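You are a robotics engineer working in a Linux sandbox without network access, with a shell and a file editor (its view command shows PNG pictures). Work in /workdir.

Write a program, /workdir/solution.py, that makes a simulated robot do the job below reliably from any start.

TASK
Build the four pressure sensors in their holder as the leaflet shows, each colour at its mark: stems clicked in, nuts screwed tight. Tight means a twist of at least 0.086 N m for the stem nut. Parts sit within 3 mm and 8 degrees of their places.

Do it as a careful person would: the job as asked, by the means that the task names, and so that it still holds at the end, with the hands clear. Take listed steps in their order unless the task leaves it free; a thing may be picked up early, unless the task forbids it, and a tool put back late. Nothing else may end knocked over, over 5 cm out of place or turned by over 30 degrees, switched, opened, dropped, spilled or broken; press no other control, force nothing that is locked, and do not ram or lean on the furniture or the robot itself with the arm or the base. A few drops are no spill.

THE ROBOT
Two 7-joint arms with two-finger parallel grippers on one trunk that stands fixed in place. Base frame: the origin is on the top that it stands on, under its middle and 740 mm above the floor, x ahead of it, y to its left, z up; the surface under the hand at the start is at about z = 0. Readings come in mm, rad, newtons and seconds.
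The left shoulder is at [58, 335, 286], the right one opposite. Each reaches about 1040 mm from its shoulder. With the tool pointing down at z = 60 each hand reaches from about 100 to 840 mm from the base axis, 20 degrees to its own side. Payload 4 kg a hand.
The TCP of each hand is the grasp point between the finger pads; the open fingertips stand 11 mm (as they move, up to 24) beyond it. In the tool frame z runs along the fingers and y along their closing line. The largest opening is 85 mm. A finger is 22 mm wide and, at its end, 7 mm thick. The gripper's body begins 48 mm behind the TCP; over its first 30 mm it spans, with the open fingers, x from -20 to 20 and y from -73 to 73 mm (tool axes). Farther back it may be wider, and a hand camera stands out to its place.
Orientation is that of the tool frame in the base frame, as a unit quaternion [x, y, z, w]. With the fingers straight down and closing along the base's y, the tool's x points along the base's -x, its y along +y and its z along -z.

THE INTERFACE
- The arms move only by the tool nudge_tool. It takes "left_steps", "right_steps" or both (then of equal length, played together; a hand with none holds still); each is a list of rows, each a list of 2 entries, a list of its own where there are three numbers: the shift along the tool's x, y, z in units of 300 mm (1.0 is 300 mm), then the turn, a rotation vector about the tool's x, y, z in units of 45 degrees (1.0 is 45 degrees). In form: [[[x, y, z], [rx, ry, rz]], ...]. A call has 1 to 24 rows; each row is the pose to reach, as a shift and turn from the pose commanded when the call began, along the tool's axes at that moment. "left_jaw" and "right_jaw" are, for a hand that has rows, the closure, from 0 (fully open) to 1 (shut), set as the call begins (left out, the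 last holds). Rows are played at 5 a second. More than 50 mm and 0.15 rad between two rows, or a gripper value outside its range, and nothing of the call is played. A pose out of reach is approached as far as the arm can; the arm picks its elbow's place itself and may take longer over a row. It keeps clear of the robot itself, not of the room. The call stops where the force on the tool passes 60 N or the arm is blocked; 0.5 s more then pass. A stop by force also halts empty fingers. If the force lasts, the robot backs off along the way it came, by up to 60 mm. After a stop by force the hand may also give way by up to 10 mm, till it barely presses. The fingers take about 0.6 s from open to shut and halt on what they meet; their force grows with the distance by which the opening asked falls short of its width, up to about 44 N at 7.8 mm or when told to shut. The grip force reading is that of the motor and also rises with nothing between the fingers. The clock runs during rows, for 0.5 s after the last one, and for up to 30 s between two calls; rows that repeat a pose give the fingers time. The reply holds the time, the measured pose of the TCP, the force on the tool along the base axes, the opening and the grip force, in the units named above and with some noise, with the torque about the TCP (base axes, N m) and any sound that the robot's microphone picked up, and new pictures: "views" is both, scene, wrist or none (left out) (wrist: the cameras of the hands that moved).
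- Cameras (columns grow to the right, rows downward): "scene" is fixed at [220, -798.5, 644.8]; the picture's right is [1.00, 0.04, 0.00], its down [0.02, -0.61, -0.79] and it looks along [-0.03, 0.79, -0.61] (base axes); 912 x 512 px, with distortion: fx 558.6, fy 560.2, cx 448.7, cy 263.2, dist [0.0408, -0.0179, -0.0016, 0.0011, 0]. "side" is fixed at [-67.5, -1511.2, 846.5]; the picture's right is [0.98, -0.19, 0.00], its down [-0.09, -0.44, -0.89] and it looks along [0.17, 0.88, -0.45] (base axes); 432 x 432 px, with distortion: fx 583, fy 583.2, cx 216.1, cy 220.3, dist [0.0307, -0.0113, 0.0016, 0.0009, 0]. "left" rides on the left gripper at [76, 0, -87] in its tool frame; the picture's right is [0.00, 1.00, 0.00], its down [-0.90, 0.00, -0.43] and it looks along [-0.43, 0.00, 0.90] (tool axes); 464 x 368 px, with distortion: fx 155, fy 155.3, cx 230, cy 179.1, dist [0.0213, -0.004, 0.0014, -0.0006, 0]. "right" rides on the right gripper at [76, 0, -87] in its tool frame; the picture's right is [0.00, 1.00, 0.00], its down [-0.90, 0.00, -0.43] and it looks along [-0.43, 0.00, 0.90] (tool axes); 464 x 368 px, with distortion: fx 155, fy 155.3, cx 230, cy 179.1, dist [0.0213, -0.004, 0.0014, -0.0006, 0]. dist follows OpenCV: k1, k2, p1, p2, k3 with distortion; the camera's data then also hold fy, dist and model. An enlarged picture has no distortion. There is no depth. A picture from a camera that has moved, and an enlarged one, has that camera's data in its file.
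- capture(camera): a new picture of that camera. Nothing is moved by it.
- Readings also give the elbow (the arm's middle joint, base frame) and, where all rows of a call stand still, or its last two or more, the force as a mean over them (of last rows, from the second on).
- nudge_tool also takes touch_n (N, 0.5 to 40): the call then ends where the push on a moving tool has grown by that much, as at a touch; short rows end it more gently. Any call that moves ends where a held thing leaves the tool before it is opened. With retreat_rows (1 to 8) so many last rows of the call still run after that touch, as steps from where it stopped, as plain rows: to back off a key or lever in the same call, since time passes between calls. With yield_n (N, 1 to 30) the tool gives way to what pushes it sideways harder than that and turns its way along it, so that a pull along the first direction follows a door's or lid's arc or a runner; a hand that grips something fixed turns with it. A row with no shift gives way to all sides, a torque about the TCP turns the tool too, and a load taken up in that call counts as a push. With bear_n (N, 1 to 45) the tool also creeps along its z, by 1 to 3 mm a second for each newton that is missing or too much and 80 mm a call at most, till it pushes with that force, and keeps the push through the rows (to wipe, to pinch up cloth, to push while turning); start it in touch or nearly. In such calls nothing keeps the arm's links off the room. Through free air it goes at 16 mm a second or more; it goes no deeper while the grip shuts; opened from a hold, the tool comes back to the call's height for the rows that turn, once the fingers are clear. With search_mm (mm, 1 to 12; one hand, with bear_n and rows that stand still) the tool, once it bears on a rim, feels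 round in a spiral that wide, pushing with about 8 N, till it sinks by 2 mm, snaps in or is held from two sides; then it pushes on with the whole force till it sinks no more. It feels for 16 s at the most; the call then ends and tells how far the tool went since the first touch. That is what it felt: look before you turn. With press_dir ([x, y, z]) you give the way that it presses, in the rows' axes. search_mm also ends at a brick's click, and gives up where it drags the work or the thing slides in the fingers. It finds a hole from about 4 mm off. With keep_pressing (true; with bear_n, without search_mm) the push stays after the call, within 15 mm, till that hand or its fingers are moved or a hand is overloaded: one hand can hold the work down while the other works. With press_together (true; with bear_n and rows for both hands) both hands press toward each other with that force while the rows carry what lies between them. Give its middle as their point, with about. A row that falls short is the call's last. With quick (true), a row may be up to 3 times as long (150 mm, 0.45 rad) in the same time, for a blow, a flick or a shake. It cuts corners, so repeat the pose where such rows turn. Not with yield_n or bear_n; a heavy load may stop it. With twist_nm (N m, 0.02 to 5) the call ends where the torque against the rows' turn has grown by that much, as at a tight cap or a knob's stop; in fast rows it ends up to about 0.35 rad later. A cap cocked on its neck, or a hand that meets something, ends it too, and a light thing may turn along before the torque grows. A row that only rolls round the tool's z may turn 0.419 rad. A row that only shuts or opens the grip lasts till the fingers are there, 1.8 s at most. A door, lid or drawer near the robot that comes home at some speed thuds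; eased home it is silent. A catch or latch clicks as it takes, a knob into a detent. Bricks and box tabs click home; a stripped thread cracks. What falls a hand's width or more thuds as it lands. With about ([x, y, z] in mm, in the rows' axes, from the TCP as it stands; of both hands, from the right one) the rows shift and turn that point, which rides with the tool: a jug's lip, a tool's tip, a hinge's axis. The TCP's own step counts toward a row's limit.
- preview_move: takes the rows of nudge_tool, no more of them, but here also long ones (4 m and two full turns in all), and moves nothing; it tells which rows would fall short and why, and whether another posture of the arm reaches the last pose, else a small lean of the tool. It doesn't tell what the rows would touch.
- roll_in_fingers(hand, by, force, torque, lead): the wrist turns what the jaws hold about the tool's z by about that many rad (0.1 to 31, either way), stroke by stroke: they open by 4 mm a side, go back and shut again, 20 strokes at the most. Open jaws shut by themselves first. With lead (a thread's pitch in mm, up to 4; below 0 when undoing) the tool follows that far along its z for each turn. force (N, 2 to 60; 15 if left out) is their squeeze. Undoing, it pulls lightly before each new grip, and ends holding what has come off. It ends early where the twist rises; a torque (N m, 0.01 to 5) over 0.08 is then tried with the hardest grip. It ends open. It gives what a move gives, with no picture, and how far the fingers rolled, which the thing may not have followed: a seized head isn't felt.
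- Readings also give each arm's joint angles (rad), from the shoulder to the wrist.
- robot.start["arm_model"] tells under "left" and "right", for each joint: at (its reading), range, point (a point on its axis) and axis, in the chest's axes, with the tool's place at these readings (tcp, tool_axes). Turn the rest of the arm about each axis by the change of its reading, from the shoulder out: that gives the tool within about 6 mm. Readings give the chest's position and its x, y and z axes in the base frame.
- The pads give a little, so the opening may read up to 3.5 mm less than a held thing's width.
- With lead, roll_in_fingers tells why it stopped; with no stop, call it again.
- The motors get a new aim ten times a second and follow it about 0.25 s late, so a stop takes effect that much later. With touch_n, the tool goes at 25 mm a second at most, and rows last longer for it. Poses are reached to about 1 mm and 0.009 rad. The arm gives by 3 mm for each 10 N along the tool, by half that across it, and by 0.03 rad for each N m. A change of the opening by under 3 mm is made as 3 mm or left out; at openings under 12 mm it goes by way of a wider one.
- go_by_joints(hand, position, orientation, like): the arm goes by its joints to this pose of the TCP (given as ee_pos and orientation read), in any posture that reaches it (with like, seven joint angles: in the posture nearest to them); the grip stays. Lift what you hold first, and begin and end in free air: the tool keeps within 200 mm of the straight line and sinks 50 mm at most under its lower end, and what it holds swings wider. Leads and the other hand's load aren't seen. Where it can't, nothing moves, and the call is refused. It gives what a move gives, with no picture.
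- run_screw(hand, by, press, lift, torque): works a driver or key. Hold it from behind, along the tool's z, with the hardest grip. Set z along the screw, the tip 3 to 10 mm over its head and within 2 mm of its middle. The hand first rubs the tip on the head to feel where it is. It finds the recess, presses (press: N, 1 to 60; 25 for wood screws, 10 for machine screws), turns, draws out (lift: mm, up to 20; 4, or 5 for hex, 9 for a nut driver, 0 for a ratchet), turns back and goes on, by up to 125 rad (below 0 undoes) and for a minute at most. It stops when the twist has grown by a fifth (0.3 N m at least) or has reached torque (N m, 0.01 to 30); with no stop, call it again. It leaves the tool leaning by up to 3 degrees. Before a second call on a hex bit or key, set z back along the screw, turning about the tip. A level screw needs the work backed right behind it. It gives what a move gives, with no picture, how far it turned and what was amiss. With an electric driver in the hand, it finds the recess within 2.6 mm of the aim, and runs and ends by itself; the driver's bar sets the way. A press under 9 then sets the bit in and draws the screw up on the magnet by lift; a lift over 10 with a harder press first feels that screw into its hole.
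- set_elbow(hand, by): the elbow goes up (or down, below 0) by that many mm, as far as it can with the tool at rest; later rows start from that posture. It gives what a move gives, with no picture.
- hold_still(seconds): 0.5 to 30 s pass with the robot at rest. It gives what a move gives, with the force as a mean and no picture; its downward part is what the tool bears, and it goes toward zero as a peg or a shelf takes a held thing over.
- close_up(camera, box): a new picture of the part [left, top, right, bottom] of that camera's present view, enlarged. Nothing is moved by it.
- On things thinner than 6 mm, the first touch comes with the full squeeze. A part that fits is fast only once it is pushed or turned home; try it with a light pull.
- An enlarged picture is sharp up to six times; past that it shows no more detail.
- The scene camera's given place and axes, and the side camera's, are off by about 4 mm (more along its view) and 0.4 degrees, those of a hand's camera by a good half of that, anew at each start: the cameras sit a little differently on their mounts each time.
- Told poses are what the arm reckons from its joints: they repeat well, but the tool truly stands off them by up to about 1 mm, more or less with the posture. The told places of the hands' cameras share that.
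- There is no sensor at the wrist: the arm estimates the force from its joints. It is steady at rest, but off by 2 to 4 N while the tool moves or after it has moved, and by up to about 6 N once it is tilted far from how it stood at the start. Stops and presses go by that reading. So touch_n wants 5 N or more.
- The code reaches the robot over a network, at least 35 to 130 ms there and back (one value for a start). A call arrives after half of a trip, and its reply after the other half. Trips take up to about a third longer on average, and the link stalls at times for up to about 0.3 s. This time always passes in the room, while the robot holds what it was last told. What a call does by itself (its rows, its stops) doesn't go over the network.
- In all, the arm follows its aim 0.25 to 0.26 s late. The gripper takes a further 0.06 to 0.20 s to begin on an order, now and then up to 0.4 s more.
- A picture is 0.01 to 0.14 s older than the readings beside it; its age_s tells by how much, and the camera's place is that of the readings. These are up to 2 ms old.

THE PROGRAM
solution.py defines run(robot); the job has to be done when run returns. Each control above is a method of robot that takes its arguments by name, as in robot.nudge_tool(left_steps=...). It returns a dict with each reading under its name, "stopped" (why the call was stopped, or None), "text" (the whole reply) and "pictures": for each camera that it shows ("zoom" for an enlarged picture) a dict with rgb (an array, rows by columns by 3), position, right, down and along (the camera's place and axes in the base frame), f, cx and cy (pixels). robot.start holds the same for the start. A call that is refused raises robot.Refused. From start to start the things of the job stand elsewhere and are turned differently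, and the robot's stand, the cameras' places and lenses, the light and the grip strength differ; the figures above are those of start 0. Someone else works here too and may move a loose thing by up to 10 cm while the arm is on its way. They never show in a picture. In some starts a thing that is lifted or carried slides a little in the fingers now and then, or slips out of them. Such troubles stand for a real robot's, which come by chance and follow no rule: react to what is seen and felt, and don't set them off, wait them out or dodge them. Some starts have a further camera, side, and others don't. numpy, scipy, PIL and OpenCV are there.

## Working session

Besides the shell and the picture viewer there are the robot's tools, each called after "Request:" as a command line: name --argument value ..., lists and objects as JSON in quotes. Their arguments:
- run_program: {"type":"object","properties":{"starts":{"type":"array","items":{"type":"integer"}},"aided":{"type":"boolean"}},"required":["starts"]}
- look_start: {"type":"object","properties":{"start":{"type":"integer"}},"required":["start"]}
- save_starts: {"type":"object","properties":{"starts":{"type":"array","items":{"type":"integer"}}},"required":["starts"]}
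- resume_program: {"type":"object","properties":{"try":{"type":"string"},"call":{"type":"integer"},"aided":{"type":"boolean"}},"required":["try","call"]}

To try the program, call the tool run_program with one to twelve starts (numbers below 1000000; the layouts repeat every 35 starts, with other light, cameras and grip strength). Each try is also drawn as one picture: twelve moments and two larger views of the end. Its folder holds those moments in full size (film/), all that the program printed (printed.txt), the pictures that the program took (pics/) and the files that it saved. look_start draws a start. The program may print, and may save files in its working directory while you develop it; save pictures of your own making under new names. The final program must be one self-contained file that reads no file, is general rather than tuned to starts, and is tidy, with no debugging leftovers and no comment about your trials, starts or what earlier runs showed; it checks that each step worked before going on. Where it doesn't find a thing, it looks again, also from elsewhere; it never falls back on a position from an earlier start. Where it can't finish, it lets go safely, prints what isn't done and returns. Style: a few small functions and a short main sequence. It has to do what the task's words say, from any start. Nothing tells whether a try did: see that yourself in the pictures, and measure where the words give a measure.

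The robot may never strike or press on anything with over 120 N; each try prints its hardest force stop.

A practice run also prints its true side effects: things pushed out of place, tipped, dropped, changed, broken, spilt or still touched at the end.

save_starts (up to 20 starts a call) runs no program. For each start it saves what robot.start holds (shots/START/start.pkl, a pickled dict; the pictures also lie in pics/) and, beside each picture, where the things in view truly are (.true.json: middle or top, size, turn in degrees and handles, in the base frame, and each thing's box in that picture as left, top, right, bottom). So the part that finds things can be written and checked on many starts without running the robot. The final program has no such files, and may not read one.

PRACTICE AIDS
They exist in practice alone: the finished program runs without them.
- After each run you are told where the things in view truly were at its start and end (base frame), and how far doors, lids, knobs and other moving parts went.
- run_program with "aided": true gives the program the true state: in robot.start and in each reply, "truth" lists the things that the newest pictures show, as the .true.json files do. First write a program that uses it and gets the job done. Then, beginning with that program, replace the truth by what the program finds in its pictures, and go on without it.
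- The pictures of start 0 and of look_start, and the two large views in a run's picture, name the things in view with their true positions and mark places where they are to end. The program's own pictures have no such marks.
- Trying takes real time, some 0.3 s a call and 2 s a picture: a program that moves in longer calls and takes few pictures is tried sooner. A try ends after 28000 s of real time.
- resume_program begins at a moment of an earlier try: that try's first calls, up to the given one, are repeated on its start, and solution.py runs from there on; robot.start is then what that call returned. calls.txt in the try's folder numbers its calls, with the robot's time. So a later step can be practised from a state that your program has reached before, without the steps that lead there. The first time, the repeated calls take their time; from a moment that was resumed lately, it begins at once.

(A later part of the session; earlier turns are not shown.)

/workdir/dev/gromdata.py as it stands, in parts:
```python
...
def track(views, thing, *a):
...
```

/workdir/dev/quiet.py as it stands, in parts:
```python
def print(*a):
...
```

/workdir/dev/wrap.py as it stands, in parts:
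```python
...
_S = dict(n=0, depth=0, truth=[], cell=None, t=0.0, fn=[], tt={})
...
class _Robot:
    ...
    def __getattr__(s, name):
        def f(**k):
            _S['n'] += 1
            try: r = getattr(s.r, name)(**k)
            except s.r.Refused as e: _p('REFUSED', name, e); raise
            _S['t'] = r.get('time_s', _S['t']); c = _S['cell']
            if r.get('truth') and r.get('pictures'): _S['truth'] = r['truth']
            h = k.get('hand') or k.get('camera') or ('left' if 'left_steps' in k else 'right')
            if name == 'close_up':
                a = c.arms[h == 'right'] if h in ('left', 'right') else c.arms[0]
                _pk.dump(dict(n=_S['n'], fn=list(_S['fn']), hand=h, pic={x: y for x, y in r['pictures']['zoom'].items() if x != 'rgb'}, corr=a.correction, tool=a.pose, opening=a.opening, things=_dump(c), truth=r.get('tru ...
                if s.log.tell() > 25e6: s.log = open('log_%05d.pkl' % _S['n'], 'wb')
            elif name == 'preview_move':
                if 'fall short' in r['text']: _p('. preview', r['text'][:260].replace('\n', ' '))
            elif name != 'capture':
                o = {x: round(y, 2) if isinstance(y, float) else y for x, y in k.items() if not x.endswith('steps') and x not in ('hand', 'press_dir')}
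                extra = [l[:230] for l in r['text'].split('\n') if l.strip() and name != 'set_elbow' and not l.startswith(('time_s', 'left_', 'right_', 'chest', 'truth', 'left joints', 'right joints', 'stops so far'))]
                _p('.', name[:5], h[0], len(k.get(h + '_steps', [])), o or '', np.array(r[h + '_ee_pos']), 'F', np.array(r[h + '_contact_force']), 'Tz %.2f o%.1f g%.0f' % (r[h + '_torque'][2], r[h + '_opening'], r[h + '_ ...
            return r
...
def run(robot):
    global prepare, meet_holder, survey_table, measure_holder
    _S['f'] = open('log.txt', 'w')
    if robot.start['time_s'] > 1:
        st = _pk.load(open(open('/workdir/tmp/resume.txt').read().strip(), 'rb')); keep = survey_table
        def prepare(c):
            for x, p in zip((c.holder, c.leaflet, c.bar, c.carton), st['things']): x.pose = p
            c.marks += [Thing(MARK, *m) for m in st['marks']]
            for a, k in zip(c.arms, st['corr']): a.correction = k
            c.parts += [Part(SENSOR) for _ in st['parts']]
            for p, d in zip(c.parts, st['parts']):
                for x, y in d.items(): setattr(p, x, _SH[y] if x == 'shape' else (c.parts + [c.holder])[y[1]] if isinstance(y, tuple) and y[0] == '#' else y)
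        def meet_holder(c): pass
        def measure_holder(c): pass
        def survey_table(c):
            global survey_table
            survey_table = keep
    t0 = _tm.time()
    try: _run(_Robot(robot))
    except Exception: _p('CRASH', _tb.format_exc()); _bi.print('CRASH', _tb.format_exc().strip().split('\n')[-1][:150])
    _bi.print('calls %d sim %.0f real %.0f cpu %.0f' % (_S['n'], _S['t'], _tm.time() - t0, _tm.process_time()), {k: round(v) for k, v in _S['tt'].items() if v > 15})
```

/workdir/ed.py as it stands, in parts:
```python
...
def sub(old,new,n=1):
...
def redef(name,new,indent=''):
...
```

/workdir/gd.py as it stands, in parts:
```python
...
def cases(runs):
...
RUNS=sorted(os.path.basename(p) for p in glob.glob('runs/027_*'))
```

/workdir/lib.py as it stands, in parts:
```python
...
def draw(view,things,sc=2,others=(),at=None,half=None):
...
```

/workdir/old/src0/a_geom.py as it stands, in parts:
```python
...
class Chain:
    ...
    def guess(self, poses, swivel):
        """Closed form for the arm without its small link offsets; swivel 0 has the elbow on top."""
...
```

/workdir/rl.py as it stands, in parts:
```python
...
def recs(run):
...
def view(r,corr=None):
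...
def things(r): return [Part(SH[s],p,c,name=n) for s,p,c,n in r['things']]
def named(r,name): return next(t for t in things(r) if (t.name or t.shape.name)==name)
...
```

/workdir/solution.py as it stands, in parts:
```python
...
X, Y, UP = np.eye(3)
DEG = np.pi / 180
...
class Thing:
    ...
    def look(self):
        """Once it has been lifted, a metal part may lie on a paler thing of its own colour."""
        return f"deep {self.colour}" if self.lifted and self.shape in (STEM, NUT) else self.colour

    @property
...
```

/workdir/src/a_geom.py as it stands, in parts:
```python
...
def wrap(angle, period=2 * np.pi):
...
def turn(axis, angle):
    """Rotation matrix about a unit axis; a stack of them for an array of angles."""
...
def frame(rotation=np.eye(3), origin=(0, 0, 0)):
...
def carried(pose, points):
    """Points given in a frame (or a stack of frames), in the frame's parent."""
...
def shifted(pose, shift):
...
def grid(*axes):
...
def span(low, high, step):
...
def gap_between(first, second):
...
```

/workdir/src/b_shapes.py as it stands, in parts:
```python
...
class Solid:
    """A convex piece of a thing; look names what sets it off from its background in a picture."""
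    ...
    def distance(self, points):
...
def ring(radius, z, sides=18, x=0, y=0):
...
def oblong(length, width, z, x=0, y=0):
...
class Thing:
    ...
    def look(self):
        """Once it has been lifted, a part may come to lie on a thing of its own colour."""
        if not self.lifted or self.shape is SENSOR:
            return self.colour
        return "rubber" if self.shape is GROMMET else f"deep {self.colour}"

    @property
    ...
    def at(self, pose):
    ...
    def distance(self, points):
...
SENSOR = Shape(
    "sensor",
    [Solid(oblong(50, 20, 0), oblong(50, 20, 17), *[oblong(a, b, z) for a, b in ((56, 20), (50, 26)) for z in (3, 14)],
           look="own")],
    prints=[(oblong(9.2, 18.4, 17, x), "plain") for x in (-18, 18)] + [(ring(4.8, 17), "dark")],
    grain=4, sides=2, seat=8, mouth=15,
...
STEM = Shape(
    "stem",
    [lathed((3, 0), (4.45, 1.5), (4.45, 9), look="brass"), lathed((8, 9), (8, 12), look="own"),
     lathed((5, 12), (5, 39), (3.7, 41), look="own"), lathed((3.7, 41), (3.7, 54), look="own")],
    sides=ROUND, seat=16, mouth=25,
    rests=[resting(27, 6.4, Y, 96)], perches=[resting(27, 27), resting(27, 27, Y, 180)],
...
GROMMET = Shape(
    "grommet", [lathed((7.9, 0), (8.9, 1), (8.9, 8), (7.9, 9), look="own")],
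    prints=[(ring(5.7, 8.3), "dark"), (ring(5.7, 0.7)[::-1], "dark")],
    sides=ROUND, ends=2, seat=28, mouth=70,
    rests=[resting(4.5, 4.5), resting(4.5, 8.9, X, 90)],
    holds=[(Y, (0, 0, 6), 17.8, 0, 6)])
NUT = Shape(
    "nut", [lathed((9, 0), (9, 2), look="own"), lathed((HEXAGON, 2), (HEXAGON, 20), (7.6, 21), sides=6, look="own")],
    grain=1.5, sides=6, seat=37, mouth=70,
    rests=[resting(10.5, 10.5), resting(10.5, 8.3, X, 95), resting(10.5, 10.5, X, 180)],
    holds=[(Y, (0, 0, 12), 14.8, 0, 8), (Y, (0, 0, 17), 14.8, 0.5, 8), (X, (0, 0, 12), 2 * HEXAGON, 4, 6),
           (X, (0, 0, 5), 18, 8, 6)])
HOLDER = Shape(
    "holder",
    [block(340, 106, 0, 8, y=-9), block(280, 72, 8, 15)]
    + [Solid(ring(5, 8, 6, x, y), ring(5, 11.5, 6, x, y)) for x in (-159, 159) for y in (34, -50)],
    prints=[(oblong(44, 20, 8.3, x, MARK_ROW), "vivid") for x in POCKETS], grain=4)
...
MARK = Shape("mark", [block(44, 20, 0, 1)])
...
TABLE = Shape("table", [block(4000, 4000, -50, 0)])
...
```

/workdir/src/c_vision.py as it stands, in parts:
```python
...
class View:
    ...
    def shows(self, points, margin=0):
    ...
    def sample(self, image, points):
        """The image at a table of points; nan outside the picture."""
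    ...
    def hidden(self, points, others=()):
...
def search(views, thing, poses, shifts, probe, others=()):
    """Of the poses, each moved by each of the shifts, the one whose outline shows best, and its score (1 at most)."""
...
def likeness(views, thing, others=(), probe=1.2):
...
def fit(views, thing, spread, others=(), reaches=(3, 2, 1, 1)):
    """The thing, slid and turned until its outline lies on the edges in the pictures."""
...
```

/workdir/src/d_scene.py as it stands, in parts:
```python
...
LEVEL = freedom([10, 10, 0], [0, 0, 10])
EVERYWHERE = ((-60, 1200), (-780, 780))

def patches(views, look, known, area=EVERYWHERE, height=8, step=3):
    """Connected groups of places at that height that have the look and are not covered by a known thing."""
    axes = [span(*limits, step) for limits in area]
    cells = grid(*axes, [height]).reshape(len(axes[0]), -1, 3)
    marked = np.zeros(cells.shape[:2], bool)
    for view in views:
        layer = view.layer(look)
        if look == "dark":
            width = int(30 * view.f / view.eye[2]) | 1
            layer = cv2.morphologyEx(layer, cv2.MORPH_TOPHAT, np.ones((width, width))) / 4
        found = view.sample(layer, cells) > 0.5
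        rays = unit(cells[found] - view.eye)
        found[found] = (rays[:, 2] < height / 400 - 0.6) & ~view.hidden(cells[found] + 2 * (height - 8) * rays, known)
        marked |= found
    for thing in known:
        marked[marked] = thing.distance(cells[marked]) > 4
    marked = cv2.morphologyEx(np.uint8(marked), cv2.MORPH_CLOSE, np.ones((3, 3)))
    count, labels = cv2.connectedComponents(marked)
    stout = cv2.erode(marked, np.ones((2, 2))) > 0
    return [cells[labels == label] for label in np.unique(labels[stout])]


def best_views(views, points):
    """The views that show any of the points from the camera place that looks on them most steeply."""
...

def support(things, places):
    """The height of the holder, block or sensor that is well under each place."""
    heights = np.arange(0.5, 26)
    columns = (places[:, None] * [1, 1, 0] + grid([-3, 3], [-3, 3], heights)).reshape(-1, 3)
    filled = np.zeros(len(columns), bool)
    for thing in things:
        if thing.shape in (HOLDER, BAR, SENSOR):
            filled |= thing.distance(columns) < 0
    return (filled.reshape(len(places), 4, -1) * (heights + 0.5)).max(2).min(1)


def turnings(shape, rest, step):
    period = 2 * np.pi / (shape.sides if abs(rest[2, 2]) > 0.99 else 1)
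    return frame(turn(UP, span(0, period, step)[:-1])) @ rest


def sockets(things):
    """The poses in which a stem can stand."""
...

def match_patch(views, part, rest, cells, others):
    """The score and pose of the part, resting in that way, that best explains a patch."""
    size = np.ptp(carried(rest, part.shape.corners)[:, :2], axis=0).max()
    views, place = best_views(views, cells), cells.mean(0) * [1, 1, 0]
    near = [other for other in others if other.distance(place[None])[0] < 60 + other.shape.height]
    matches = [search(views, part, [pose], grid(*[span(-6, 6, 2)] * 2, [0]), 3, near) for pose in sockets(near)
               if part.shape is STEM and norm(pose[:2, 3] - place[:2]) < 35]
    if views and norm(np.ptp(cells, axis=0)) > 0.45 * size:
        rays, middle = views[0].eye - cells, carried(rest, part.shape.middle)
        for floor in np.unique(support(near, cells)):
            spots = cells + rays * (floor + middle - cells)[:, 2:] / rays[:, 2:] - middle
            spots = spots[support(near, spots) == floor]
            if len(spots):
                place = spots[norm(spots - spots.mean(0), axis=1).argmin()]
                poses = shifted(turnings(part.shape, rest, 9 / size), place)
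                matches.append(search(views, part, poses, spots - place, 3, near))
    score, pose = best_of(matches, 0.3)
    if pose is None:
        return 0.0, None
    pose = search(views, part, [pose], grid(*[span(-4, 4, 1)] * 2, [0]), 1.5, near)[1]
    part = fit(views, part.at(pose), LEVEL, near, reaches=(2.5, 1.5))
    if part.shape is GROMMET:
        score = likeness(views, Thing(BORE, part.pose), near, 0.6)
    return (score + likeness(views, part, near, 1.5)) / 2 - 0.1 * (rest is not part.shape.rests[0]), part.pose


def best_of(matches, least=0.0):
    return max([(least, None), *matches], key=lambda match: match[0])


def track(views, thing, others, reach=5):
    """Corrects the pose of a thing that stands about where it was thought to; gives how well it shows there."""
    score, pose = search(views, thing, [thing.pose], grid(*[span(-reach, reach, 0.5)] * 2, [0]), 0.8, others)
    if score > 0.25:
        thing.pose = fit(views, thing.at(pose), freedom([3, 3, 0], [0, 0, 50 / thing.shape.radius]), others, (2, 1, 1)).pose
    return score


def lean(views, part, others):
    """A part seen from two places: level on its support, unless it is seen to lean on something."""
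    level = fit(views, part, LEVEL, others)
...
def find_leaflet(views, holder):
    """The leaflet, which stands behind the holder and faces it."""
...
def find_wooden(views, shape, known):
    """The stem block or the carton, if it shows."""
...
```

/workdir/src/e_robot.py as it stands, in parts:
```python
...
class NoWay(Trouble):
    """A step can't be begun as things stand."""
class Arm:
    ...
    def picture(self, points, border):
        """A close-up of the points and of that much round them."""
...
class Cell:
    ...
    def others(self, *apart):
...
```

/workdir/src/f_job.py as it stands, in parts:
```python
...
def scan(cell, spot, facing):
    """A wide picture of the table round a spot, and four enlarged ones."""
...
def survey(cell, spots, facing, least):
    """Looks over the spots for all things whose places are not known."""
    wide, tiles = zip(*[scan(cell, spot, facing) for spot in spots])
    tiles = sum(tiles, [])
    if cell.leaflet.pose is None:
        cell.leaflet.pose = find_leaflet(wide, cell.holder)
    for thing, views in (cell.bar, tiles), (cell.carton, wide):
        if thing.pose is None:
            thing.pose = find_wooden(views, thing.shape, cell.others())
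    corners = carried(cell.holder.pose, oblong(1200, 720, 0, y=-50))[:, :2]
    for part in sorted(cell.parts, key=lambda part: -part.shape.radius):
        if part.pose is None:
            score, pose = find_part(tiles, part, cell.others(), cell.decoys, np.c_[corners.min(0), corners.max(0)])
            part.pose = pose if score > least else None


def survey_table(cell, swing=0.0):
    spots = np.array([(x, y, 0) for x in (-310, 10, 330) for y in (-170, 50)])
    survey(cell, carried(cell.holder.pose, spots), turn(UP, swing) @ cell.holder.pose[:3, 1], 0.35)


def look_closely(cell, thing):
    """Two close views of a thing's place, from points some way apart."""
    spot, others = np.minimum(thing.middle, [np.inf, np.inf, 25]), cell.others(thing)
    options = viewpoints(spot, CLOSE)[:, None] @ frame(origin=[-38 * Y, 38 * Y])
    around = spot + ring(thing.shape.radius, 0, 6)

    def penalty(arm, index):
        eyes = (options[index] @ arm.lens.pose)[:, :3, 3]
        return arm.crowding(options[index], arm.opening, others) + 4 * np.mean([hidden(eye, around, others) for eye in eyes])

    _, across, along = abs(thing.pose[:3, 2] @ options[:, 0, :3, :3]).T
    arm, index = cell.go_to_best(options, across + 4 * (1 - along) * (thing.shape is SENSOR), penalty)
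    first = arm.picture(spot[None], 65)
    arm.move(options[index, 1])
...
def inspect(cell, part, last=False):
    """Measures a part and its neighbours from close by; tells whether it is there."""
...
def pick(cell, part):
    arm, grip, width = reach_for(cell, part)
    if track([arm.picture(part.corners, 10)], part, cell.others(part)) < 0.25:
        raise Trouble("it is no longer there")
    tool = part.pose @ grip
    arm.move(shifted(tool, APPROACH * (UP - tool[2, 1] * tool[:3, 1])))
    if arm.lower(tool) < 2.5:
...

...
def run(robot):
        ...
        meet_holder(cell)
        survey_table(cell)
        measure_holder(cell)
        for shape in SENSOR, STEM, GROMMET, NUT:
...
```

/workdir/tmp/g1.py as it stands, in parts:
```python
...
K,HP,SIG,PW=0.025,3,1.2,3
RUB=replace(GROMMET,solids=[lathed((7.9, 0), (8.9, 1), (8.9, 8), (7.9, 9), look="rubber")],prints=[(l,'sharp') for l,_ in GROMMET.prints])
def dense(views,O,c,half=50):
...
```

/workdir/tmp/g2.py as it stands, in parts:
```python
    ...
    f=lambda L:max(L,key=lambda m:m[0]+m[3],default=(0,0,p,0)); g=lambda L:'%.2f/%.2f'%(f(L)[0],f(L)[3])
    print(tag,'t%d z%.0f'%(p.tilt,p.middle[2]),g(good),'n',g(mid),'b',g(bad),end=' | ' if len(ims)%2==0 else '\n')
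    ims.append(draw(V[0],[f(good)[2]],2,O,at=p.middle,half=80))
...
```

View /workdir/tmp/m.png

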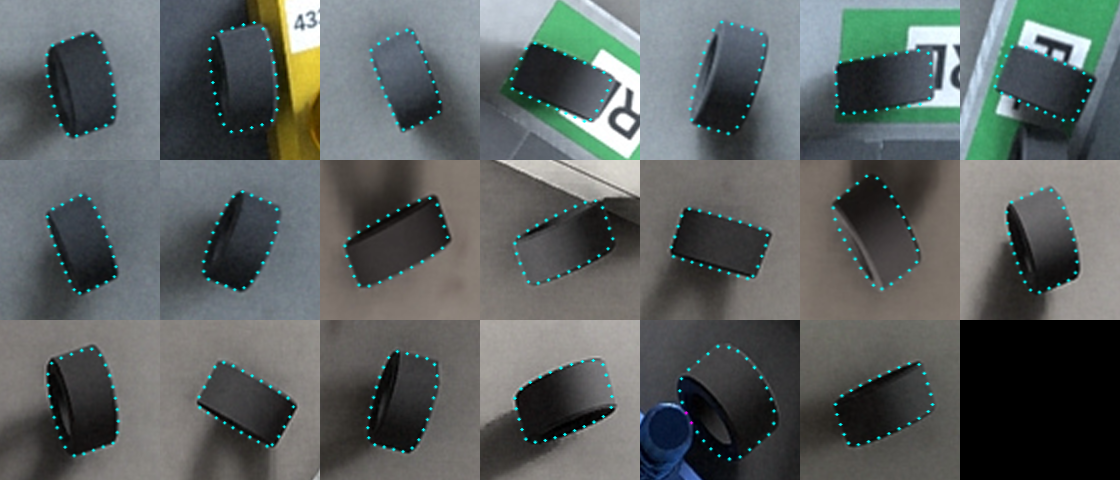

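```bash
cd /workdir && python3 - <<'E'
from ed import *
redef('closure','')
sub('''        """Once it has been lifted, a part may come to lie on a thing of its own colour."""
        if not self.lifted or self.shape is SENSOR:
            return self.colour
        return "rubber" if self.shape is GROMMET else f"deep {self.colour}"
''','''        """Once it has been lifted, a metal part may lie on a paler thing of its own colour."""
        return f"deep {self.colour}" if self.lifted and self.shape in (STEM, NUT) else self.colour
''')
sub('(8.9, 8), (7.9, 9), look="own")]','(8.9, 8), (7.9, 9), look="rubber")]')
sub('''    holds=[(Y, (0, 0, 6), 17.8, 0, 6)])
''','''    holds=[(Y, (0, 0, 6), 17.8, 0, 6), (UP, (0, 0, 4.5), 9, 2, 8)])
BLOT = replace(GROMMET, solids=[Solid(GROMMET.corners, look="dark")])      # a grommet at a rough look
''')
redef('match_patch','''
def match_patch(views, part, rest, cells, others):
    """The score and pose of the part, resting in that way, that best explains a patch."""
    size = np.ptp(carried(rest, part.shape.corners)[:, :2], axis=0).max()
    views, place, rough = best_views(views, cells), cells.mean(0) * [1, 1, 0], Thing(BLOT) if part.shape is GROMMET else part
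    near = [other for other in others if other.distance(place[None])[0] < 60 + other.shape.height]
    matches = [search(views, part, [pose], grid(*[span(-6, 6, 2)] * 2, [0]), 3, near) for pose in sockets(near)
               if part.shape is STEM and norm(pose[:2, 3] - place[:2]) < 35]
    if views and norm(np.ptp(cells, axis=0)) > 0.45 * size:
        rays, middle = views[0].eye - cells, carried(rest, part.shape.middle)
        for floor in np.unique(support(near, cells)):
            spots = cells + rays * (floor + middle - cells)[:, 2:] / rays[:, 2:] - middle
            spots = spots[support(near, spots) == floor]
            if len(spots):
                place = spots[norm(spots - spots.mean(0), axis=1).argmin()]
                poses = shifted(turnings(part.shape, rest, 9 / size), place)
                matches.append(search(views, rough, poses, spots - place, 3, near))
    pose = best_of(matches, 0.3)[1]
    if pose is None:
        return 0.0, None
    if part.shape is GROMMET:
        return comb(views, part, near, part.at(pose).middle, 8)
    pose = search(views, part, [pose], grid(*[span(-4, 4, 1)] * 2, [0]), 1.5, near)[1]
    part = fit(views, part.at(pose), LEVEL, near, reaches=(2.5, 1.5))
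    return (best_of(matches)[0] + likeness(views, part, near, 1.5)) / 2 - 0.1 * (rest is not part.shape.rests[0]), part.pose


def comb(views, part, others, spot, reach):
    """The score and pose of the best match of a part, tried at every place round a spot."""
    matches, shifts = [], grid(*[span(-7.5, 7.5, 1)] * 2, [0])
    for place in grid(*[span(8 - reach, reach - 8, 16)] * 2, [0]) + spot * [1, 1, 0]:
        near = [other for other in others if other.distance(place[None])[0] < 40 + other.shape.height]
        floors = support(near, place + shifts)
        for rest, floor in product(part.shape.rests, np.unique(floors)):
            poses = shifted(turnings(part.shape, rest, 10 * DEG), place + floor * UP)
            score, pose = search(views, part, poses, shifts[floors == floor], 0.9, near)
            if score > 0.2 and all(other.distance(part.at(pose).middle[None]) > 0 for other in near):
                match = fit(views, part.at(pose), LEVEL, near, (1.5, 1))
                matches.append((1.1 * likeness(views, match, near, 0.6), match.pose))
    return best_of(matches)
''')
sub('''(shape.sides if abs(rest[2, 2]) > 0.99 else 1)''','''(shape.sides if abs(rest[2, 2]) > 0.99 else shape.ends)''')
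E
cat > tmp/g3.py <<'E'
from gd import *
import lib
k=0
for tag,tiles,close,p,O in cases(RUNS):
    V=[view(r) for r in close]; t0=time.time()
    s,pose=comb(V,p,O,p.guess,48); e=lambda pose:norm(p.at(pose).middle-p.middle) if pose is not None else -1
    t1=time.time(); T=[view(r) for r in tiles]
    alike=[o for o in O if o.shape not in (TABLE,HOLDER,MARK)]
    M=[match_patch(T,p,rest,c,O) for c in patches(T,'dark',alike) if len(c)<900 for rest in GROMMET.rests]
    print(tag,'t%d z%.0f'%(p.tilt,p.middle[2]),'%.2f e%.1f'%(s,e(pose)),'tile%d %.2f bad %.2f'%(any(v.shows(p.middle) and not v.hidden(p.middle[None])[0] for v in T),max([m[0] for m in M if 0<=e(m[1])<8]+[0]),max([m[0] for m in M if e(m[1])>8]+[0])),end=' | ' if k%2==0 else '\n'); k+=1
print(t1-t0,time.time()-t1)
D=[]
for run in RUNS:
    for n,r in recs(run).items():
        if r['fn'] and r['fn'][-1].startswith('pick') and 'grommet' in r['fn'][-1] and r['truth']:
            p=named(r,r['fn'][-1][5:]); O=[t for t in things(r) if t.name!=p.name]; V=[view(r)]; q=Thing(BLOT,p.pose)
            a,b=track(V,p,O),track(V,q,O); D.append('z%.0f:%.2f/%.2f/%.1f'%(p.middle[2],a,b,norm(p.middle-q.middle)))
print(*D)
E
python3 - < tmp/g3.py
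```

```text
1:447 t180 z5 0.89 e1.0 tile1 0.90 bad 0.41 | 1:475 t0 z20 0.80 e0.9 tile1 0.71 bad 0.44
1:502 t180 z20 0.74 e0.7 tile1 0.74 bad 0.42 | 1:527 t0 z5 0.84 e0.7 tile1 0.79 bad 0.45
1:550 t90 z9 0.70 e1.0 tile1 0.81 bad 0.48 | 1:574 t90 z24 0.31 e45.9 tile1 0.00 bad 0.44
1:600 t90 z9 0.67 e1.0 tile1 0.59 bad 0.51 | 1:628 t0 z5 0.90 e1.1 tile1 0.93 bad 0.46
1:660 t0 z20 0.74 e1.0 tile1 0.68 bad 0.43 | 1:693 t90 z17 0.66 e0.5 tile1 0.54 bad 0.42
1:717 t0 z20 0.76 e0.7 tile1 0.72 bad 0.48 | 1:740 t90 z9 0.64 e1.0 tile1 0.64 bad 0.44
1:769 t90 z17 0.55 e0.6 tile1 0.49 bad 0.45 | 1:793 t90 z17 0.43 e0.8 tile1 0.37 bad 0.38
1:825 t90 z9 0.68 e1.0 tile1 0.66 bad 0.46 | 1:845 t90 z9 0.67 e0.5 tile1 0.62 bad 0.38
11:396 t90 z9 0.75 e1.2 tile1 0.54 bad 0.52 | 11:419 t90 z9 0.58 e0.6 tile1 0.00 bad 0.44
11:449 t90 z9 0.71 e1.0 tile1 0.72 bad 0.41 | 11:473 t90 z9 0.68 e1.5 tile1 0.44 bad 0.39
11:506 t90 z9 0.69 e0.4 tile0 0.00 bad 0.51 | 11:538 t0 z30 0.57 e2.4 tile1 0.43 bad 0.39
11:574 t90 z9 0.72 e0.8 tile1 0.73 bad 0.46 | 11:597 t0 z30 0.63 e1.2 tile1 0.00 bad 0.43
11:624 t0 z30 0.65 e0.8 tile1 0.00 bad 0.46 | 11:650 t90 z9 0.75 e1.4 tile1 0.58 bad 0.52
11:680 t90 z9 0.65 e0.5 tile1 0.67 bad 0.44 | 11:715 t0 z5 0.97 e0.8 tile1 0.89 bad 0.39
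11:747 t0 z5 0.90 e1.5 tile1 0.86 bad 0.33 | 11:778 t90 z9 0.69 e0.7 tile1 0.71 bad 0.38
11:812 t90 z24 0.52 e1.3 tile1 0.48 bad 0.36 | 11:839 t180 z5 0.87 e1.2 tile1 0.77 bad 0.38
12:398 t0 z30 0.57 e1.2 tile1 0.00 bad 0.46 | 12:423 t0 z13 0.64 e0.5 tile1 0.56 bad 0.55
12:451 t180 z20 0.76 e0.9 tile1 0.78 bad 0.42 | 16:431 t180 z5 0.86 e0.8 tile1 0.72 bad 0.50
16:457 t90 z9 0.75 e0.9 tile1 0.61 bad 0.47 | 16:487 t0 z5 0.92 e1.3 tile1 0.92 bad 0.43
3.6315770149230957 5.878480434417725
z4:0.86/1.00/0.0 z5:0.74/0.88/0.2 z5:0.70/0.75/0.0 z5:0.77/0.99/0.1 z5:0.68/0.74/0.0 z20:0.70/0.47/0.9 z20:0.50/0.66/2.7 z5:0.64/0.77/0.1 z9:0.44/0.68/0.0 z9:0.59/0.79/0.1 z5:0.79/0.79/0.1 z20:0.64/0.51/0.1 z17:0.71/0.70/0.1 z20:0.54/0.58/2.1 z9:0.48/0.73/0.1 z9:0.43/0.59/0.1 z9:0.36/0.55/0.5 z5:0.70/0.98/0.1 z5:0.84/1.00/0.0 z5:0.77/0.93/0.1 z5:0.73/0.70/0.1 z9:0.70/0.64/0.3 z9:0.62/0.73/0.0 z9:0.54/0.51/0.1 z30:0.63/0.71/0.3 z30:0.36/0.42/0.5 z9:0.35/0.60/2.7 z30:0.72/0.84/0.0 z9:0.43/0.65/2.5 z5:0.87/1.00/0.0 z5:0.87/1.00/0.1 z9:0.48/0.68/0.5 z24:0.16/0.34/2.3 z5:0.69/0.60/1.2 z4:0.88/1.00/0.0 z5:0.71/0.71/0.0 z5:0.80/0.88/0.4 z5:0.79/0.93/0.2 z4:0.77/0.95/0.2 z5:0.80/1.00/0.0 z5:0.75/0.87/0.1 z5:0.80/0.83/0.2
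```

```bash
cd /workdir && cat > tmp/a.py <<'E'
from gd import *
ims=[];im2=[]
for run in RUNS:
    for n,r in recs(run).items():
        if r['fn'] and r['fn'][-1].startswith('pick') and 'grommet' in r['fn'][-1] and r['truth']:
            p=named(r,r['fn'][-1][5:]); O=[t for t in things(r) if t.name!=p.name]; V=[view(r)]; q=Thing(BLOT,p.pose)
            a,b=track(V,p,O),track(V,q,O)
            if norm(p.middle-q.middle)>1: ims.append(draw(V[0],[p],1,O,at=p.middle,half=100))
for tag,tiles,close,p,O in cases(RUNS):
    if tag not in('1:600','11:396','11:419','11:506','11:650','12:423','16:431','11:473'): continue
    T=[view(r) for r in tiles]; e=lambda pose:norm(p.at(pose).middle-p.middle) if pose is not None else -1
    alike=[o for o in O if o.shape not in (TABLE,HOLDER,MARK)]
    M=[match_patch(T,p,rest,c,O) for c in patches(T,'dark',alike) if len(c)<900 for rest in GROMMET.rests]
    b=p if tag in('11:419','11:473') else p.at(best_of([m for m in M if e(m[1])>8])[1])
    im2.append(draw(best_views(T,b.middle)[0],[b][:b is not p],3,O,at=b.middle,half=75))
cv2.imwrite('tmp/m.png',np.vstack([np.hstack(ims),np.hstack(im2)]))
E
python3 - < tmp/a.py
```

```text
(no output)
```

View /workdir/tmp/m.png

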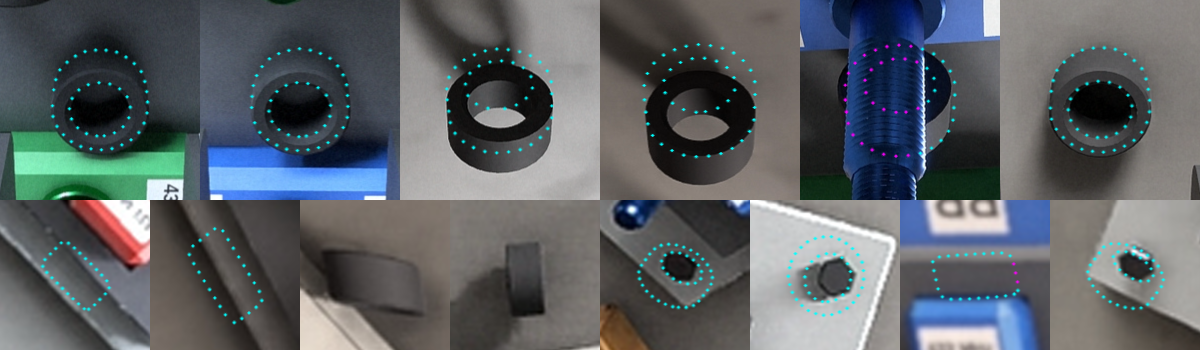

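```bash
cd /workdir && python3 - <<'E'
from ed import *
sub('''BLOT = replace(GROMMET, solids=[Solid(GROMMET.corners, look="dark")])      # a grommet at a rough look
''','')
sub('prints=[(ring(5.7, 8.3), "dark"), (ring(5.7, 0.7)[::-1], "dark")]','prints=[(ring(5.7, 8.3), "any"), (ring(5.7, 0.7)[::-1], "any")]')
sub('''    views, place, rough = best_views(views, cells), cells.mean(0) * [1, 1, 0], Thing(BLOT) if part.shape is GROMMET else part
    near = [other for other in others if other.distance(place[None])[0] < 60 + other.shape.height]
''','''    views, place = best_views(views, cells), cells.mean(0) * [1, 1, 0]
    near = neighbours(others, place)
''')
sub('search(views, rough, poses','search(views, part, poses')
sub('''    pose = best_of(matches, 0.3)[1]
    if pose is None:
        return 0.0, None
    if part.shape is GROMMET:
        return comb(views, part, near, part.at(pose).middle, 8)
''','''    score, pose = best_of(matches, 0.3)
    if pose is None:
        return 0.0, None
''')
sub('return (best_of(matches)[0] + likeness','return (score + likeness')
sub('''def support(''','''def neighbours(things, place):
    return [thing for thing in things if thing.distance(place[None])[0] < 60 + thing.shape.height]


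def support(''')
redef('comb','''
def comb(views, part, cells, others):
    """The matches of a part that is tried, resting in every way, at every place in the squares that hold the cells."""
    shifts = grid(*[span(-7.5, 7.5, 1)] * 2, [0])
    for place in np.unique((cells / 16).round() * [16, 16, 0], axis=0):
        showing, near = best_views(views, place + ring(8, 8, 4)), neighbours(others, place)
        floors = support(near, place + shifts)
        for rest, floor in product(part.shape.rests, np.unique(floors)):
            poses = shifted(turnings(part.shape, rest, 10 * DEG), place + floor * UP)
            score, pose = search(showing, part, poses, shifts[floors == floor], 0.9, near)
            if score > 0.2 and all(other.distance(part.at(pose).middle[None]) > 0 for other in near):
                match = fit(showing, part.at(pose), LEVEL, near, (1.5, 1))
                yield 1.1 * likeness(showing, match, near, 0.6), match.pose
''')
redef('find_part','''
def coloured_matches(views, part, others, area):
    """Batches of matches, the likeliest first; those on things of its colour, where only a mishap takes it, count less."""
    alike = [other for other in others if other.shape.berth or other.colour == part.colour]
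    steep = [other for other in alike if other.shape not in (MARK, SENSOR)]
    for known, perches, doubt in [(alike, (), 0), (steep, part.shape.perches, 0.18)][:1 + part.attempts]:
        groups = [cells for cells in patches(views, part.colour, known, area) if len(cells) < 900]
        for rest in *part.shape.rests, *perches:
            yield [(score - doubt, pose) for score, pose in (match_patch(views, part, rest, cells, others) for cells in groups)]


def rubber_matches(views, part, others, area):
    """Batches of matches: at dark patches on the table, then all over a small area or at faint patches in a large one."""
    known, small = [other for other in others if other.shape is not TABLE], np.ptp(area[0]) < 150
    for level in (0.5, 0.2)[:1 if small else 1 + part.attempts]:
        for cells in patches(views, "dark", known, area, level=level):
            yield comb(views, part, cells, others)
    if small:
        yield comb(views, part, grid(*[span(low + 8, high - 8, 8) for low, high in area], [0]), others)


def find_part(views, part, others, decoys=(), area=EVERYWHERE):
    """The score and pose of the best match of a part within an area; matches at the decoys count less."""
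    matches = []
    for batch in (rubber_matches if part.shape is GROMMET else coloured_matches)(views, part, others, area):
        matches += [(score - 0.15 * sum(gap_between(pose, decoy) < 25 for decoy in decoys), pose)
                    for score, pose in batch if pose is not None]
        if best_of(matches)[0] > 0.7:
            break
    return best_of(matches)
''')
sub('height=8, step=3):','height=8, step=3, level=0.5):')
sub('found = view.sample(layer, cells) > 0.5','found = view.sample(layer, cells) > level')
E
cat > tmp/g3.py <<'E'
from gd import *
import lib
k=0
for tag,tiles,close,p,O in cases(RUNS):
    V=[view(r) for r in close]; t0=time.time(); A=p.guess[:2,None]+[-50,50]
    s,pose=find_part(V,p,O,(),A); e=lambda pose:norm(p.at(pose).middle-p.middle) if pose is not None else -1
    b=find_part(V,p,O+[p.at(p.pose)],(),A)[0]
    t1=time.time(); T=[view(r) for r in tiles]
    M=[m for b_ in rubber_matches(T,p,O,EVERYWHERE) for m in b_]
    print(tag,'t%d z%.0f'%(p.tilt,p.middle[2]),'%.2f e%.1f b%.2f'%(s,e(pose),b),'T%d %.2f b%.2f %.0fs'%(any(v.shows(p.middle) and not v.hidden(p.middle[None])[0] for v in T),max([m[0] for m in M if 0<=e(m[1])<8]+[0]),max([m[0] for m in M if e(m[1])>15]+[0]),time.time()-t1),end=' | ' if k%2==0 else '\n'); k+=1
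D=[]
for run in RUNS:
    for n,r in recs(run).items():
        if r['fn'] and r['fn'][-1].startswith('pick') and 'grommet' in r['fn'][-1] and r['truth']:
            p=named(r,r['fn'][-1][5:]); O=[t for t in things(r) if t.name!=p.name]; V=[view(r)]; q=p.middle
            a=track(V,p,O); D.append('z%.0f:%.2f/%.1f'%(p.middle[2],a,norm(p.middle-q)))
print(*D)
E
python3 - < tmp/g3.py | sed 's/0\././g'
```

```text
1:447 t180 z5 .91 e1.1 b.31 T1 .91 b.42 5s | 1:475 t0 z20 .81 e.9 b.34 T1 .00 b.33 6s
1:502 t180 z20 .74 e.6 b.30 T1 .00 b.37 3s | 1:527 t0 z5 .83 e.7 b.24 T1 .79 b.35 7s
1:550 t90 z9 .70 e1.0 b.00 T1 .81 b.33 4s | 1:574 t90 z24 .34 e13.0 b.36 T1 .00 b.39 5s
1:600 t90 z9 .67 e1.0 b.00 T1 .59 b.53 6s | 1:628 t0 z5 .90 e1.1 b.18 T1 .94 b.34 5s
1:660 t0 z20 .74 e.9 b.27 T1 .00 b.39 3s | 1:693 t90 z17 .65 e.5 b.36 T1 .00 b.42 4s
1:717 t0 z20 .74 e.6 b.40 T1 .00 b.37 5s | 1:740 t90 z9 .64 e1.0 b.18 T1 .64 b.49 4s
1:769 t90 z17 .55 e.6 b.39 T1 .00 b.40 3s | 1:793 t90 z17 .42 e.7 b.27 T1 .00 b.36 6s
1:825 t90 z9 .66 e1.0 b.00 T1 .66 b.29 3s | 1:845 t90 z9 .67 e.5 b.00 T1 .62 b.24 5s
11:396 t90 z9 .75 e1.2 b.29 T1 .54 b.52 4s | 11:419 t90 z9 .58 e.7 b.38 T1 .46 b.42 4s
11:449 t90 z9 .70 e.8 b.22 T1 .72 b.49 9s | 11:473 t90 z9 .68 e1.5 b.25 T1 .44 b.38 9s
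11:506 t90 z9 .69 e.4 b.00 T0 .00 b.38 9s | 11:538 t0 z30 .56 e2.5 b.35 T1 .00 b.38 9s
11:574 t90 z9 .74 e.8 b.45 T1 .74 b.53 8s | 11:597 t0 z30 .65 e1.1 b.34 T1 .00 b.44 10s
11:624 t0 z30 .65 e.9 b.28 T1 .00 b.38 7s | 11:650 t90 z9 .75 e1.4 b.37 T1 .58 b.37 5s
11:680 t90 z9 .65 e.5 b.41 T1 .67 b.41 8s | 11:715 t0 z5 .97 e.8 b.47 T1 .88 b.37 8s
11:747 t0 z5 .90 e1.5 b.36 T1 .86 b.53 10s | 11:778 t90 z9 .69 e.7 b.18 T1 .71 b.55 9s
11:812 t90 z24 .52 e1.3 b.34 T1 .00 b.42 10s | 11:839 t180 z5 .87 e1.2 b.21 T1 .75 b.39 4s
12:398 t0 z30 .62 e4.0 b.31 T1 .00 b.38 3s | 12:423 t0 z13 .85 e.8 b.38 T1 .00 b.42 4s
12:451 t180 z20 .76 e1.0 b.28 T1 .00 b.39 6s | 16:431 t180 z5 .87 e.8 b.34 T1 .73 b.45 7s
16:457 t90 z9 .75 e.9 b.00 T1 .61 b.40 5s | 16:487 t0 z5 .91 e1.3 b.35 T1 .92 b.36 7s
z4:.86/.7 z5:.74/.1 z5:.70/.5 z5:.77/.2 z5:.68/.9 z20:.70/1.4 z20:.50/.7 z5:.64/.7 z9:.78/1.2 z9:.59/.7 z5:.79/.8 z20:.64/.8 z17:.71/.7 z20:.54/.6 z9:.71/2.0 z9:.65/2.2 z9:.78/1.7 z5:.70/.5 z5:.84/1.4 z5:.77/1.6 z5:.73/.6 z9:.70/.1 z9:.66/3.0 z9:.73/1.3 z30:.67/1.9 z30:.36/1.6 z9:.73/1.4 z30:.73/.6 z9:.82/2.0 z5:.87/.7 z5:.87/1.2 z9:.72/.7 z24:.20/.0 z5:.69/1.0 z4:.88/.9 z5:.71/1.0 z5:.80/1.5 z5:.79/.7 z4:.77/1.6 z5:.80/.8 z5:.75/1.0 z5:.80/.2
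```

```bash
cd /workdir && python3 - <<'E'
from ed import *
redef('survey','''
def survey(cell, spots, facing):
    """Looks over the spots, and there for the large things whose places are not known; gives the enlarged pictures."""
    wide, tiles = zip(*[scan(cell, spot, facing) for spot in spots])
    tiles = sum(tiles, [])
    if cell.leaflet.pose is None:
        cell.leaflet.pose = find_leaflet(wide, cell.holder)
    for thing, views in (cell.bar, tiles), (cell.carton, wide):
        if thing.pose is None:
            thing.pose = find_wooden(views, thing.shape, cell.others())
    return tiles
''')
redef('survey_table','''
def survey_table(cell, swing=0.0):
    spots = np.array([(x, y, 0) for x in (-310, 10, 330) for y in (-170, 50)])
    return survey(cell, carried(cell.holder.pose, spots), turn(UP, swing) @ cell.holder.pose[:3, 1])


def sighting(cell, tiles, part, least=0.35):
    """The likeliest pose of a part in a survey's pictures, if there is any."""
    corners = carried(cell.holder.pose, oblong(1200, 720, 0, y=-50))[:, :2]
    area = EVERYWHERE if part.lifted else np.c_[corners.min(0), corners.max(0)]
    return best_of([find_part(tiles, part, cell.others(part), cell.decoys, area)], least)[1]


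def meet_parts(cell):
    tiles = survey_table(cell)
    for part in sorted(cell.parts, key=lambda part: -part.shape.radius):
        part.pose = sighting(cell, tiles, part)
''')
redef('locate','''
def guesses(cell, part):
    """Where to look for a part: where it was last seen, round there, anywhere on the table, along the holder."""
    last = part.pose
    if last is not None:
        yield last
        yield sighting(cell, survey(cell, [last[:3, 3]], cell.holder.pose[:3, 1]), part, 0.5)
    tiles = survey_table(cell, next(cell.swings))
    yield sighting(cell, tiles, part)
    if part.lifted:
        yield from [cell.holder.pose @ frame(origin=(x, -9, 15)) for x in (-126, -42, 42, 126)]
    for _ in range(3):
        yield sighting(cell, tiles, part)


def locate(cell, part):
    for part.pose in guesses(cell, part):
        if part.pose is not None and inspect(cell, part):
            return
    for twin in cell.parts:     # it may have fallen into a seat, so those are to be felt next
        if part.lifted and part.after and (twin.shape, twin.colour) == (part.shape, part.colour):
            twin.placed = True
    raise NoWay("it is not to be seen")
''')
sub('''        survey_table(cell)
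        measure''','''        meet_parts(cell)
        measure''')
sub('''    if track([arm.picture(part.corners, 10)], part, cell.others(part)) < 0.25:
''','''    view = arm.picture(part.corners, 10)
    if track([view], part, cell.others(part)) < 0.25 and view.hidden(part.corners, cell.others(part)).mean() < 0.5:
''')
s=open('dev/wrap.py').read()
s=s.replace("meet_holder, survey_table, measure","meet_holder, meet_parts, measure").replace("; keep = survey_table","").replace("""        def survey_table(c):
            global survey_table
            survey_table = keep
""","        def meet_parts(c): pass\n").replace("if _S.get('keep') else","if _S.get('keep') or c.current and c.current.attempts else")
open('dev/wrap.py','w').write(s)
E
cat t_all.py; for s in 6 8; do echo == $s; ./ev 025_start$s 0 9999 125 | awk '/build_in/{g=($0~/blue stem|green stem/ && '$s'==6 || $0~/green sensor|red nut/ && '$s'==8)} g' | awk '{k=$2$3$4$5; if(k!=l)print; l=k}' | head -32; done
```

```text
import os; os.environ['OMP_NUM_THREADS']=os.environ['OPENBLAS_NUM_THREADS']='1'
from lib import *
cv2.setNumThreads(1)
from multiprocessing import Pool
def job(s):
    t0=time.time(); W,T,corr=load_views(s)
    h=Thing(HOLDER,find_holder(T)); l=Thing(LEAFLET,find_leaflet(W,h)); b=Thing(BAR,find_wooden(T,BAR,[l])); c=find_wooden(W,CARTON,[l,b]); c=None if c is None else Thing(CARTON,c); t1=time.time()
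    f=lambda t,V,p=2:'-' if t is None else '%.2f'%likeness(V if p>2 else best_views(V,carried(t.pose,t.shape.corners)),t,probe=p)
    out='%d H%s %.0f L%s B%s C%s'%(s,f(h,T),np.arctan2(h.pose[1,0],h.pose[0,0])/DEG,f(l,W,6),f(b,T),f(c,W,6))
    known=[t for t in (h,l,b,c) if t]+[Thing(MARK,h.pose@frame(origin=(x,MARK_ROW,7.3)),k) for k,x in zip(find_marks(T,h),POCKETS)]; TR=truth(s); rows=[]
    for shape in (SENSOR,STEM,NUT,GROMMET):
        for col in COLOURS:
            p=Part(shape,None,col if shape is not GROMMET else 'dark')
            sc,pose=find_part(T,p,FIXTURES+known)
            if pose is None: out+=' MISS '+str(p); continue
            p.pose=pose; V=best_views(T,p.middle)
            p=fit(V,p,LEVEL,known); sc2=likeness(V,p,known,2); known.append(p)
            e=min((p.middle-t['centre'] for t in TR if t['name']==NAMES[shape.name]),key=norm)
            rows.append((shape.name,sc,sc2,*e))
            if norm(e[:2])>5 or abs(e[2])>4 or sc<0.62: out+=' [%s %.2f %.2f %s tz%.1f]'%(p,sc,sc2,e.round(0),p.pose[2,2])
    pickle.dump([(t.shape.name,t.pose,t.colour) for t in known],open('tmp/scene%d.pkl'%s,'wb'))
    print(out,'%.0f+%.0fs'%(t1-t0,time.time()-t1),flush=True); return rows
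R=sum(Pool(2).map(job,eval(sys.argv[1]),1),[])
for n in NAMES:
    A=np.array([r[1:] for r in R if r[0]==n]); A=A[norm(A[:,2:],axis=1)<8]; print(n,len(A),'min',A[:,:2].min(0),'mean',A.mean(0),'std',A.std(0))
== 6
481 > build_in green stem
486 < seen 0.82 green stem  [321.3 -188.5 6.4] ax[-0.34 -0.93 -0.1 ] ERR[-0.7 -0.5 0.4] 
496 TROUBLE the fingers did not get hold of it
496 > build_in green stem
501 < seen 0.80 green stem  [318. -196.3 6.4] ax[-0.33 -0.94 -0.1 ] ERR[-1. -0.3 0.4] 
511 TROUBLE the fingers did not get hold of it
511 > build_in green stem
516 < seen 0.83 green stem  [316.2 -200.3 6.4] ax[-0.33 -0.94 -0.1 ] ERR[-0.8 -0.3 0.4] 
528 TROUBLE the fingers did not get hold of it
528 > build_in green stem
533 < seen 0.79 green stem  [315. -204.9 6.4] ax[-0.35 -0.93 -0.1 ] ERR[-1. 0.1 0.4] 
546 TROUBLE the fingers did not get hold of it
546 > build_in green stem
554 < seen 0.80 green stem  [313.2 -208.7 6.4] ax[-0.35 -0.93 -0.1 ] ERR[-0.8 0.3 0.4] 
562 TROUBLE the fingers did not get hold of it
562 > build_in green stem
567 < seen 0.79 green stem  [311.9 -212.6 6.4] ax[-0.37 -0.92 -0.1 ] ERR[-1.1 0.4 0.4] 
581 < carry [566.9 -180. 9.2],False
584 > build_in green stem
590 < seen 0.94 green stem  [538.5 -188.1 6.4] ax[-0.99 0.14 -0.1 ] ERR[-1.5 -1.1 0.4] 
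603 CHAOS drop green stem at [89.8 -70.6 27.3]
604 TROUBLE it slipped out of the fingers
604 > build_in green stem
610 < find_part green stem 0.00, None 
628 < seen 0.97 green stem  [374.4 51.3 6.4] ax[-0.82 0.56 -0.1 ] ERR[-0.6 -0.7 0.4] 
641 < carry [540. -153.1 9.2],False
644 > build_in green stem
649 < seen 0.95 green stem  [540.3 -179.5 6.4] ax[0. -0.99 -0.1 ] ERR[-0.7 -0.5 0.4] 
660 < carry [279.4 34.8 16. ],True 
675 > build_in blue stem
683 < seen 0.92 blue stem  [223.1 -227. 6.4] ax[0.51 -0.85 -0.1 ] ERR[-1.9 0. 0.4] 
693 < carry [563.3 -166.6 9.2],False
== 8
200 > build_in green sensor
205 < seen 0.95 green sensor  [265.4 91.3 8.5] ax[-0.08 1. 0. ] ERR[0.4 0.3 -0.5] 
215 CHAOS drop green sensor at [-35.1 63. 30.1]
216 TROUBLE it slipped out of the fingers
216 > build_in green sensor
221 < seen 0.54 green sensor  [336.9 -90.8 27.7] ax[0.65 0.75 0.16] ERR[-1.1 1.2 0.7] 
226 < find_part green sensor 0.44 [333.7 -90.4 21. ] ax[0.56 0.83 0. ] ERR[-4.3 1.6 -6. ]
295 TROUBLE it is not to be seen
339 > build_in green sensor
393 < find_part green sensor 0.49 [352.4 -82.5 43. ] ax[-0. 0. -1.] ERR[14.4 9.5 16. ]
398 TROUBLE it is not to be seen
398 > build_in green sensor
450 < find_part green sensor 0.31 [338.5 -91. 21. ] ax[0.67 0.74 0. ] ERR[0.5 1. -6. ]
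450 TROUBLE it is not to be seen
450 > build_in green sensor
501 < find_part green sensor 0.33 [338.2 -90.7 21. ] ax[0.67 0.75 0. ] ERR[0.2 1.3 -6. ]
501 TROUBLE it is not to be seen
501 > build_in green sensor
550 < find_part green sensor 0.30 [338.6 -91. 21. ] ax[0.67 0.74 0. ] ERR[0.6 1. -6. ]
550 TROUBLE it is not to be seen
550 > build_in green sensor
605 < find_part green sensor 0.33 [352.2 -82.5 43. ] ax[-0. 0. -1.] ERR[14.2 9.5 16. ]
605 TROUBLE it is not to be seen
605 > build_in green sensor
656 < find_part green sensor 0.31 [338.9 -90.8 21. ] ax[0.67 0.75 0. ] ERR[0.9 1.2 -6. ]
656 TROUBLE it is not to be seen
656 > build_in green sensor
707 < find_part green sensor 0.33 [338.3 -90.6 21. ] ax[0.67 0.75 0. ] ERR[0.3 1.4 -6. ]
707 TROUBLE it is not to be seen
707 > build_in green sensor
756 < find_part green sensor 0.30 [338.5 -91.2 21. ] ax[0.67 0.75 0. ] ERR[0.5 0.8 -6. ]
756 TROUBLE it is not to be seen
```

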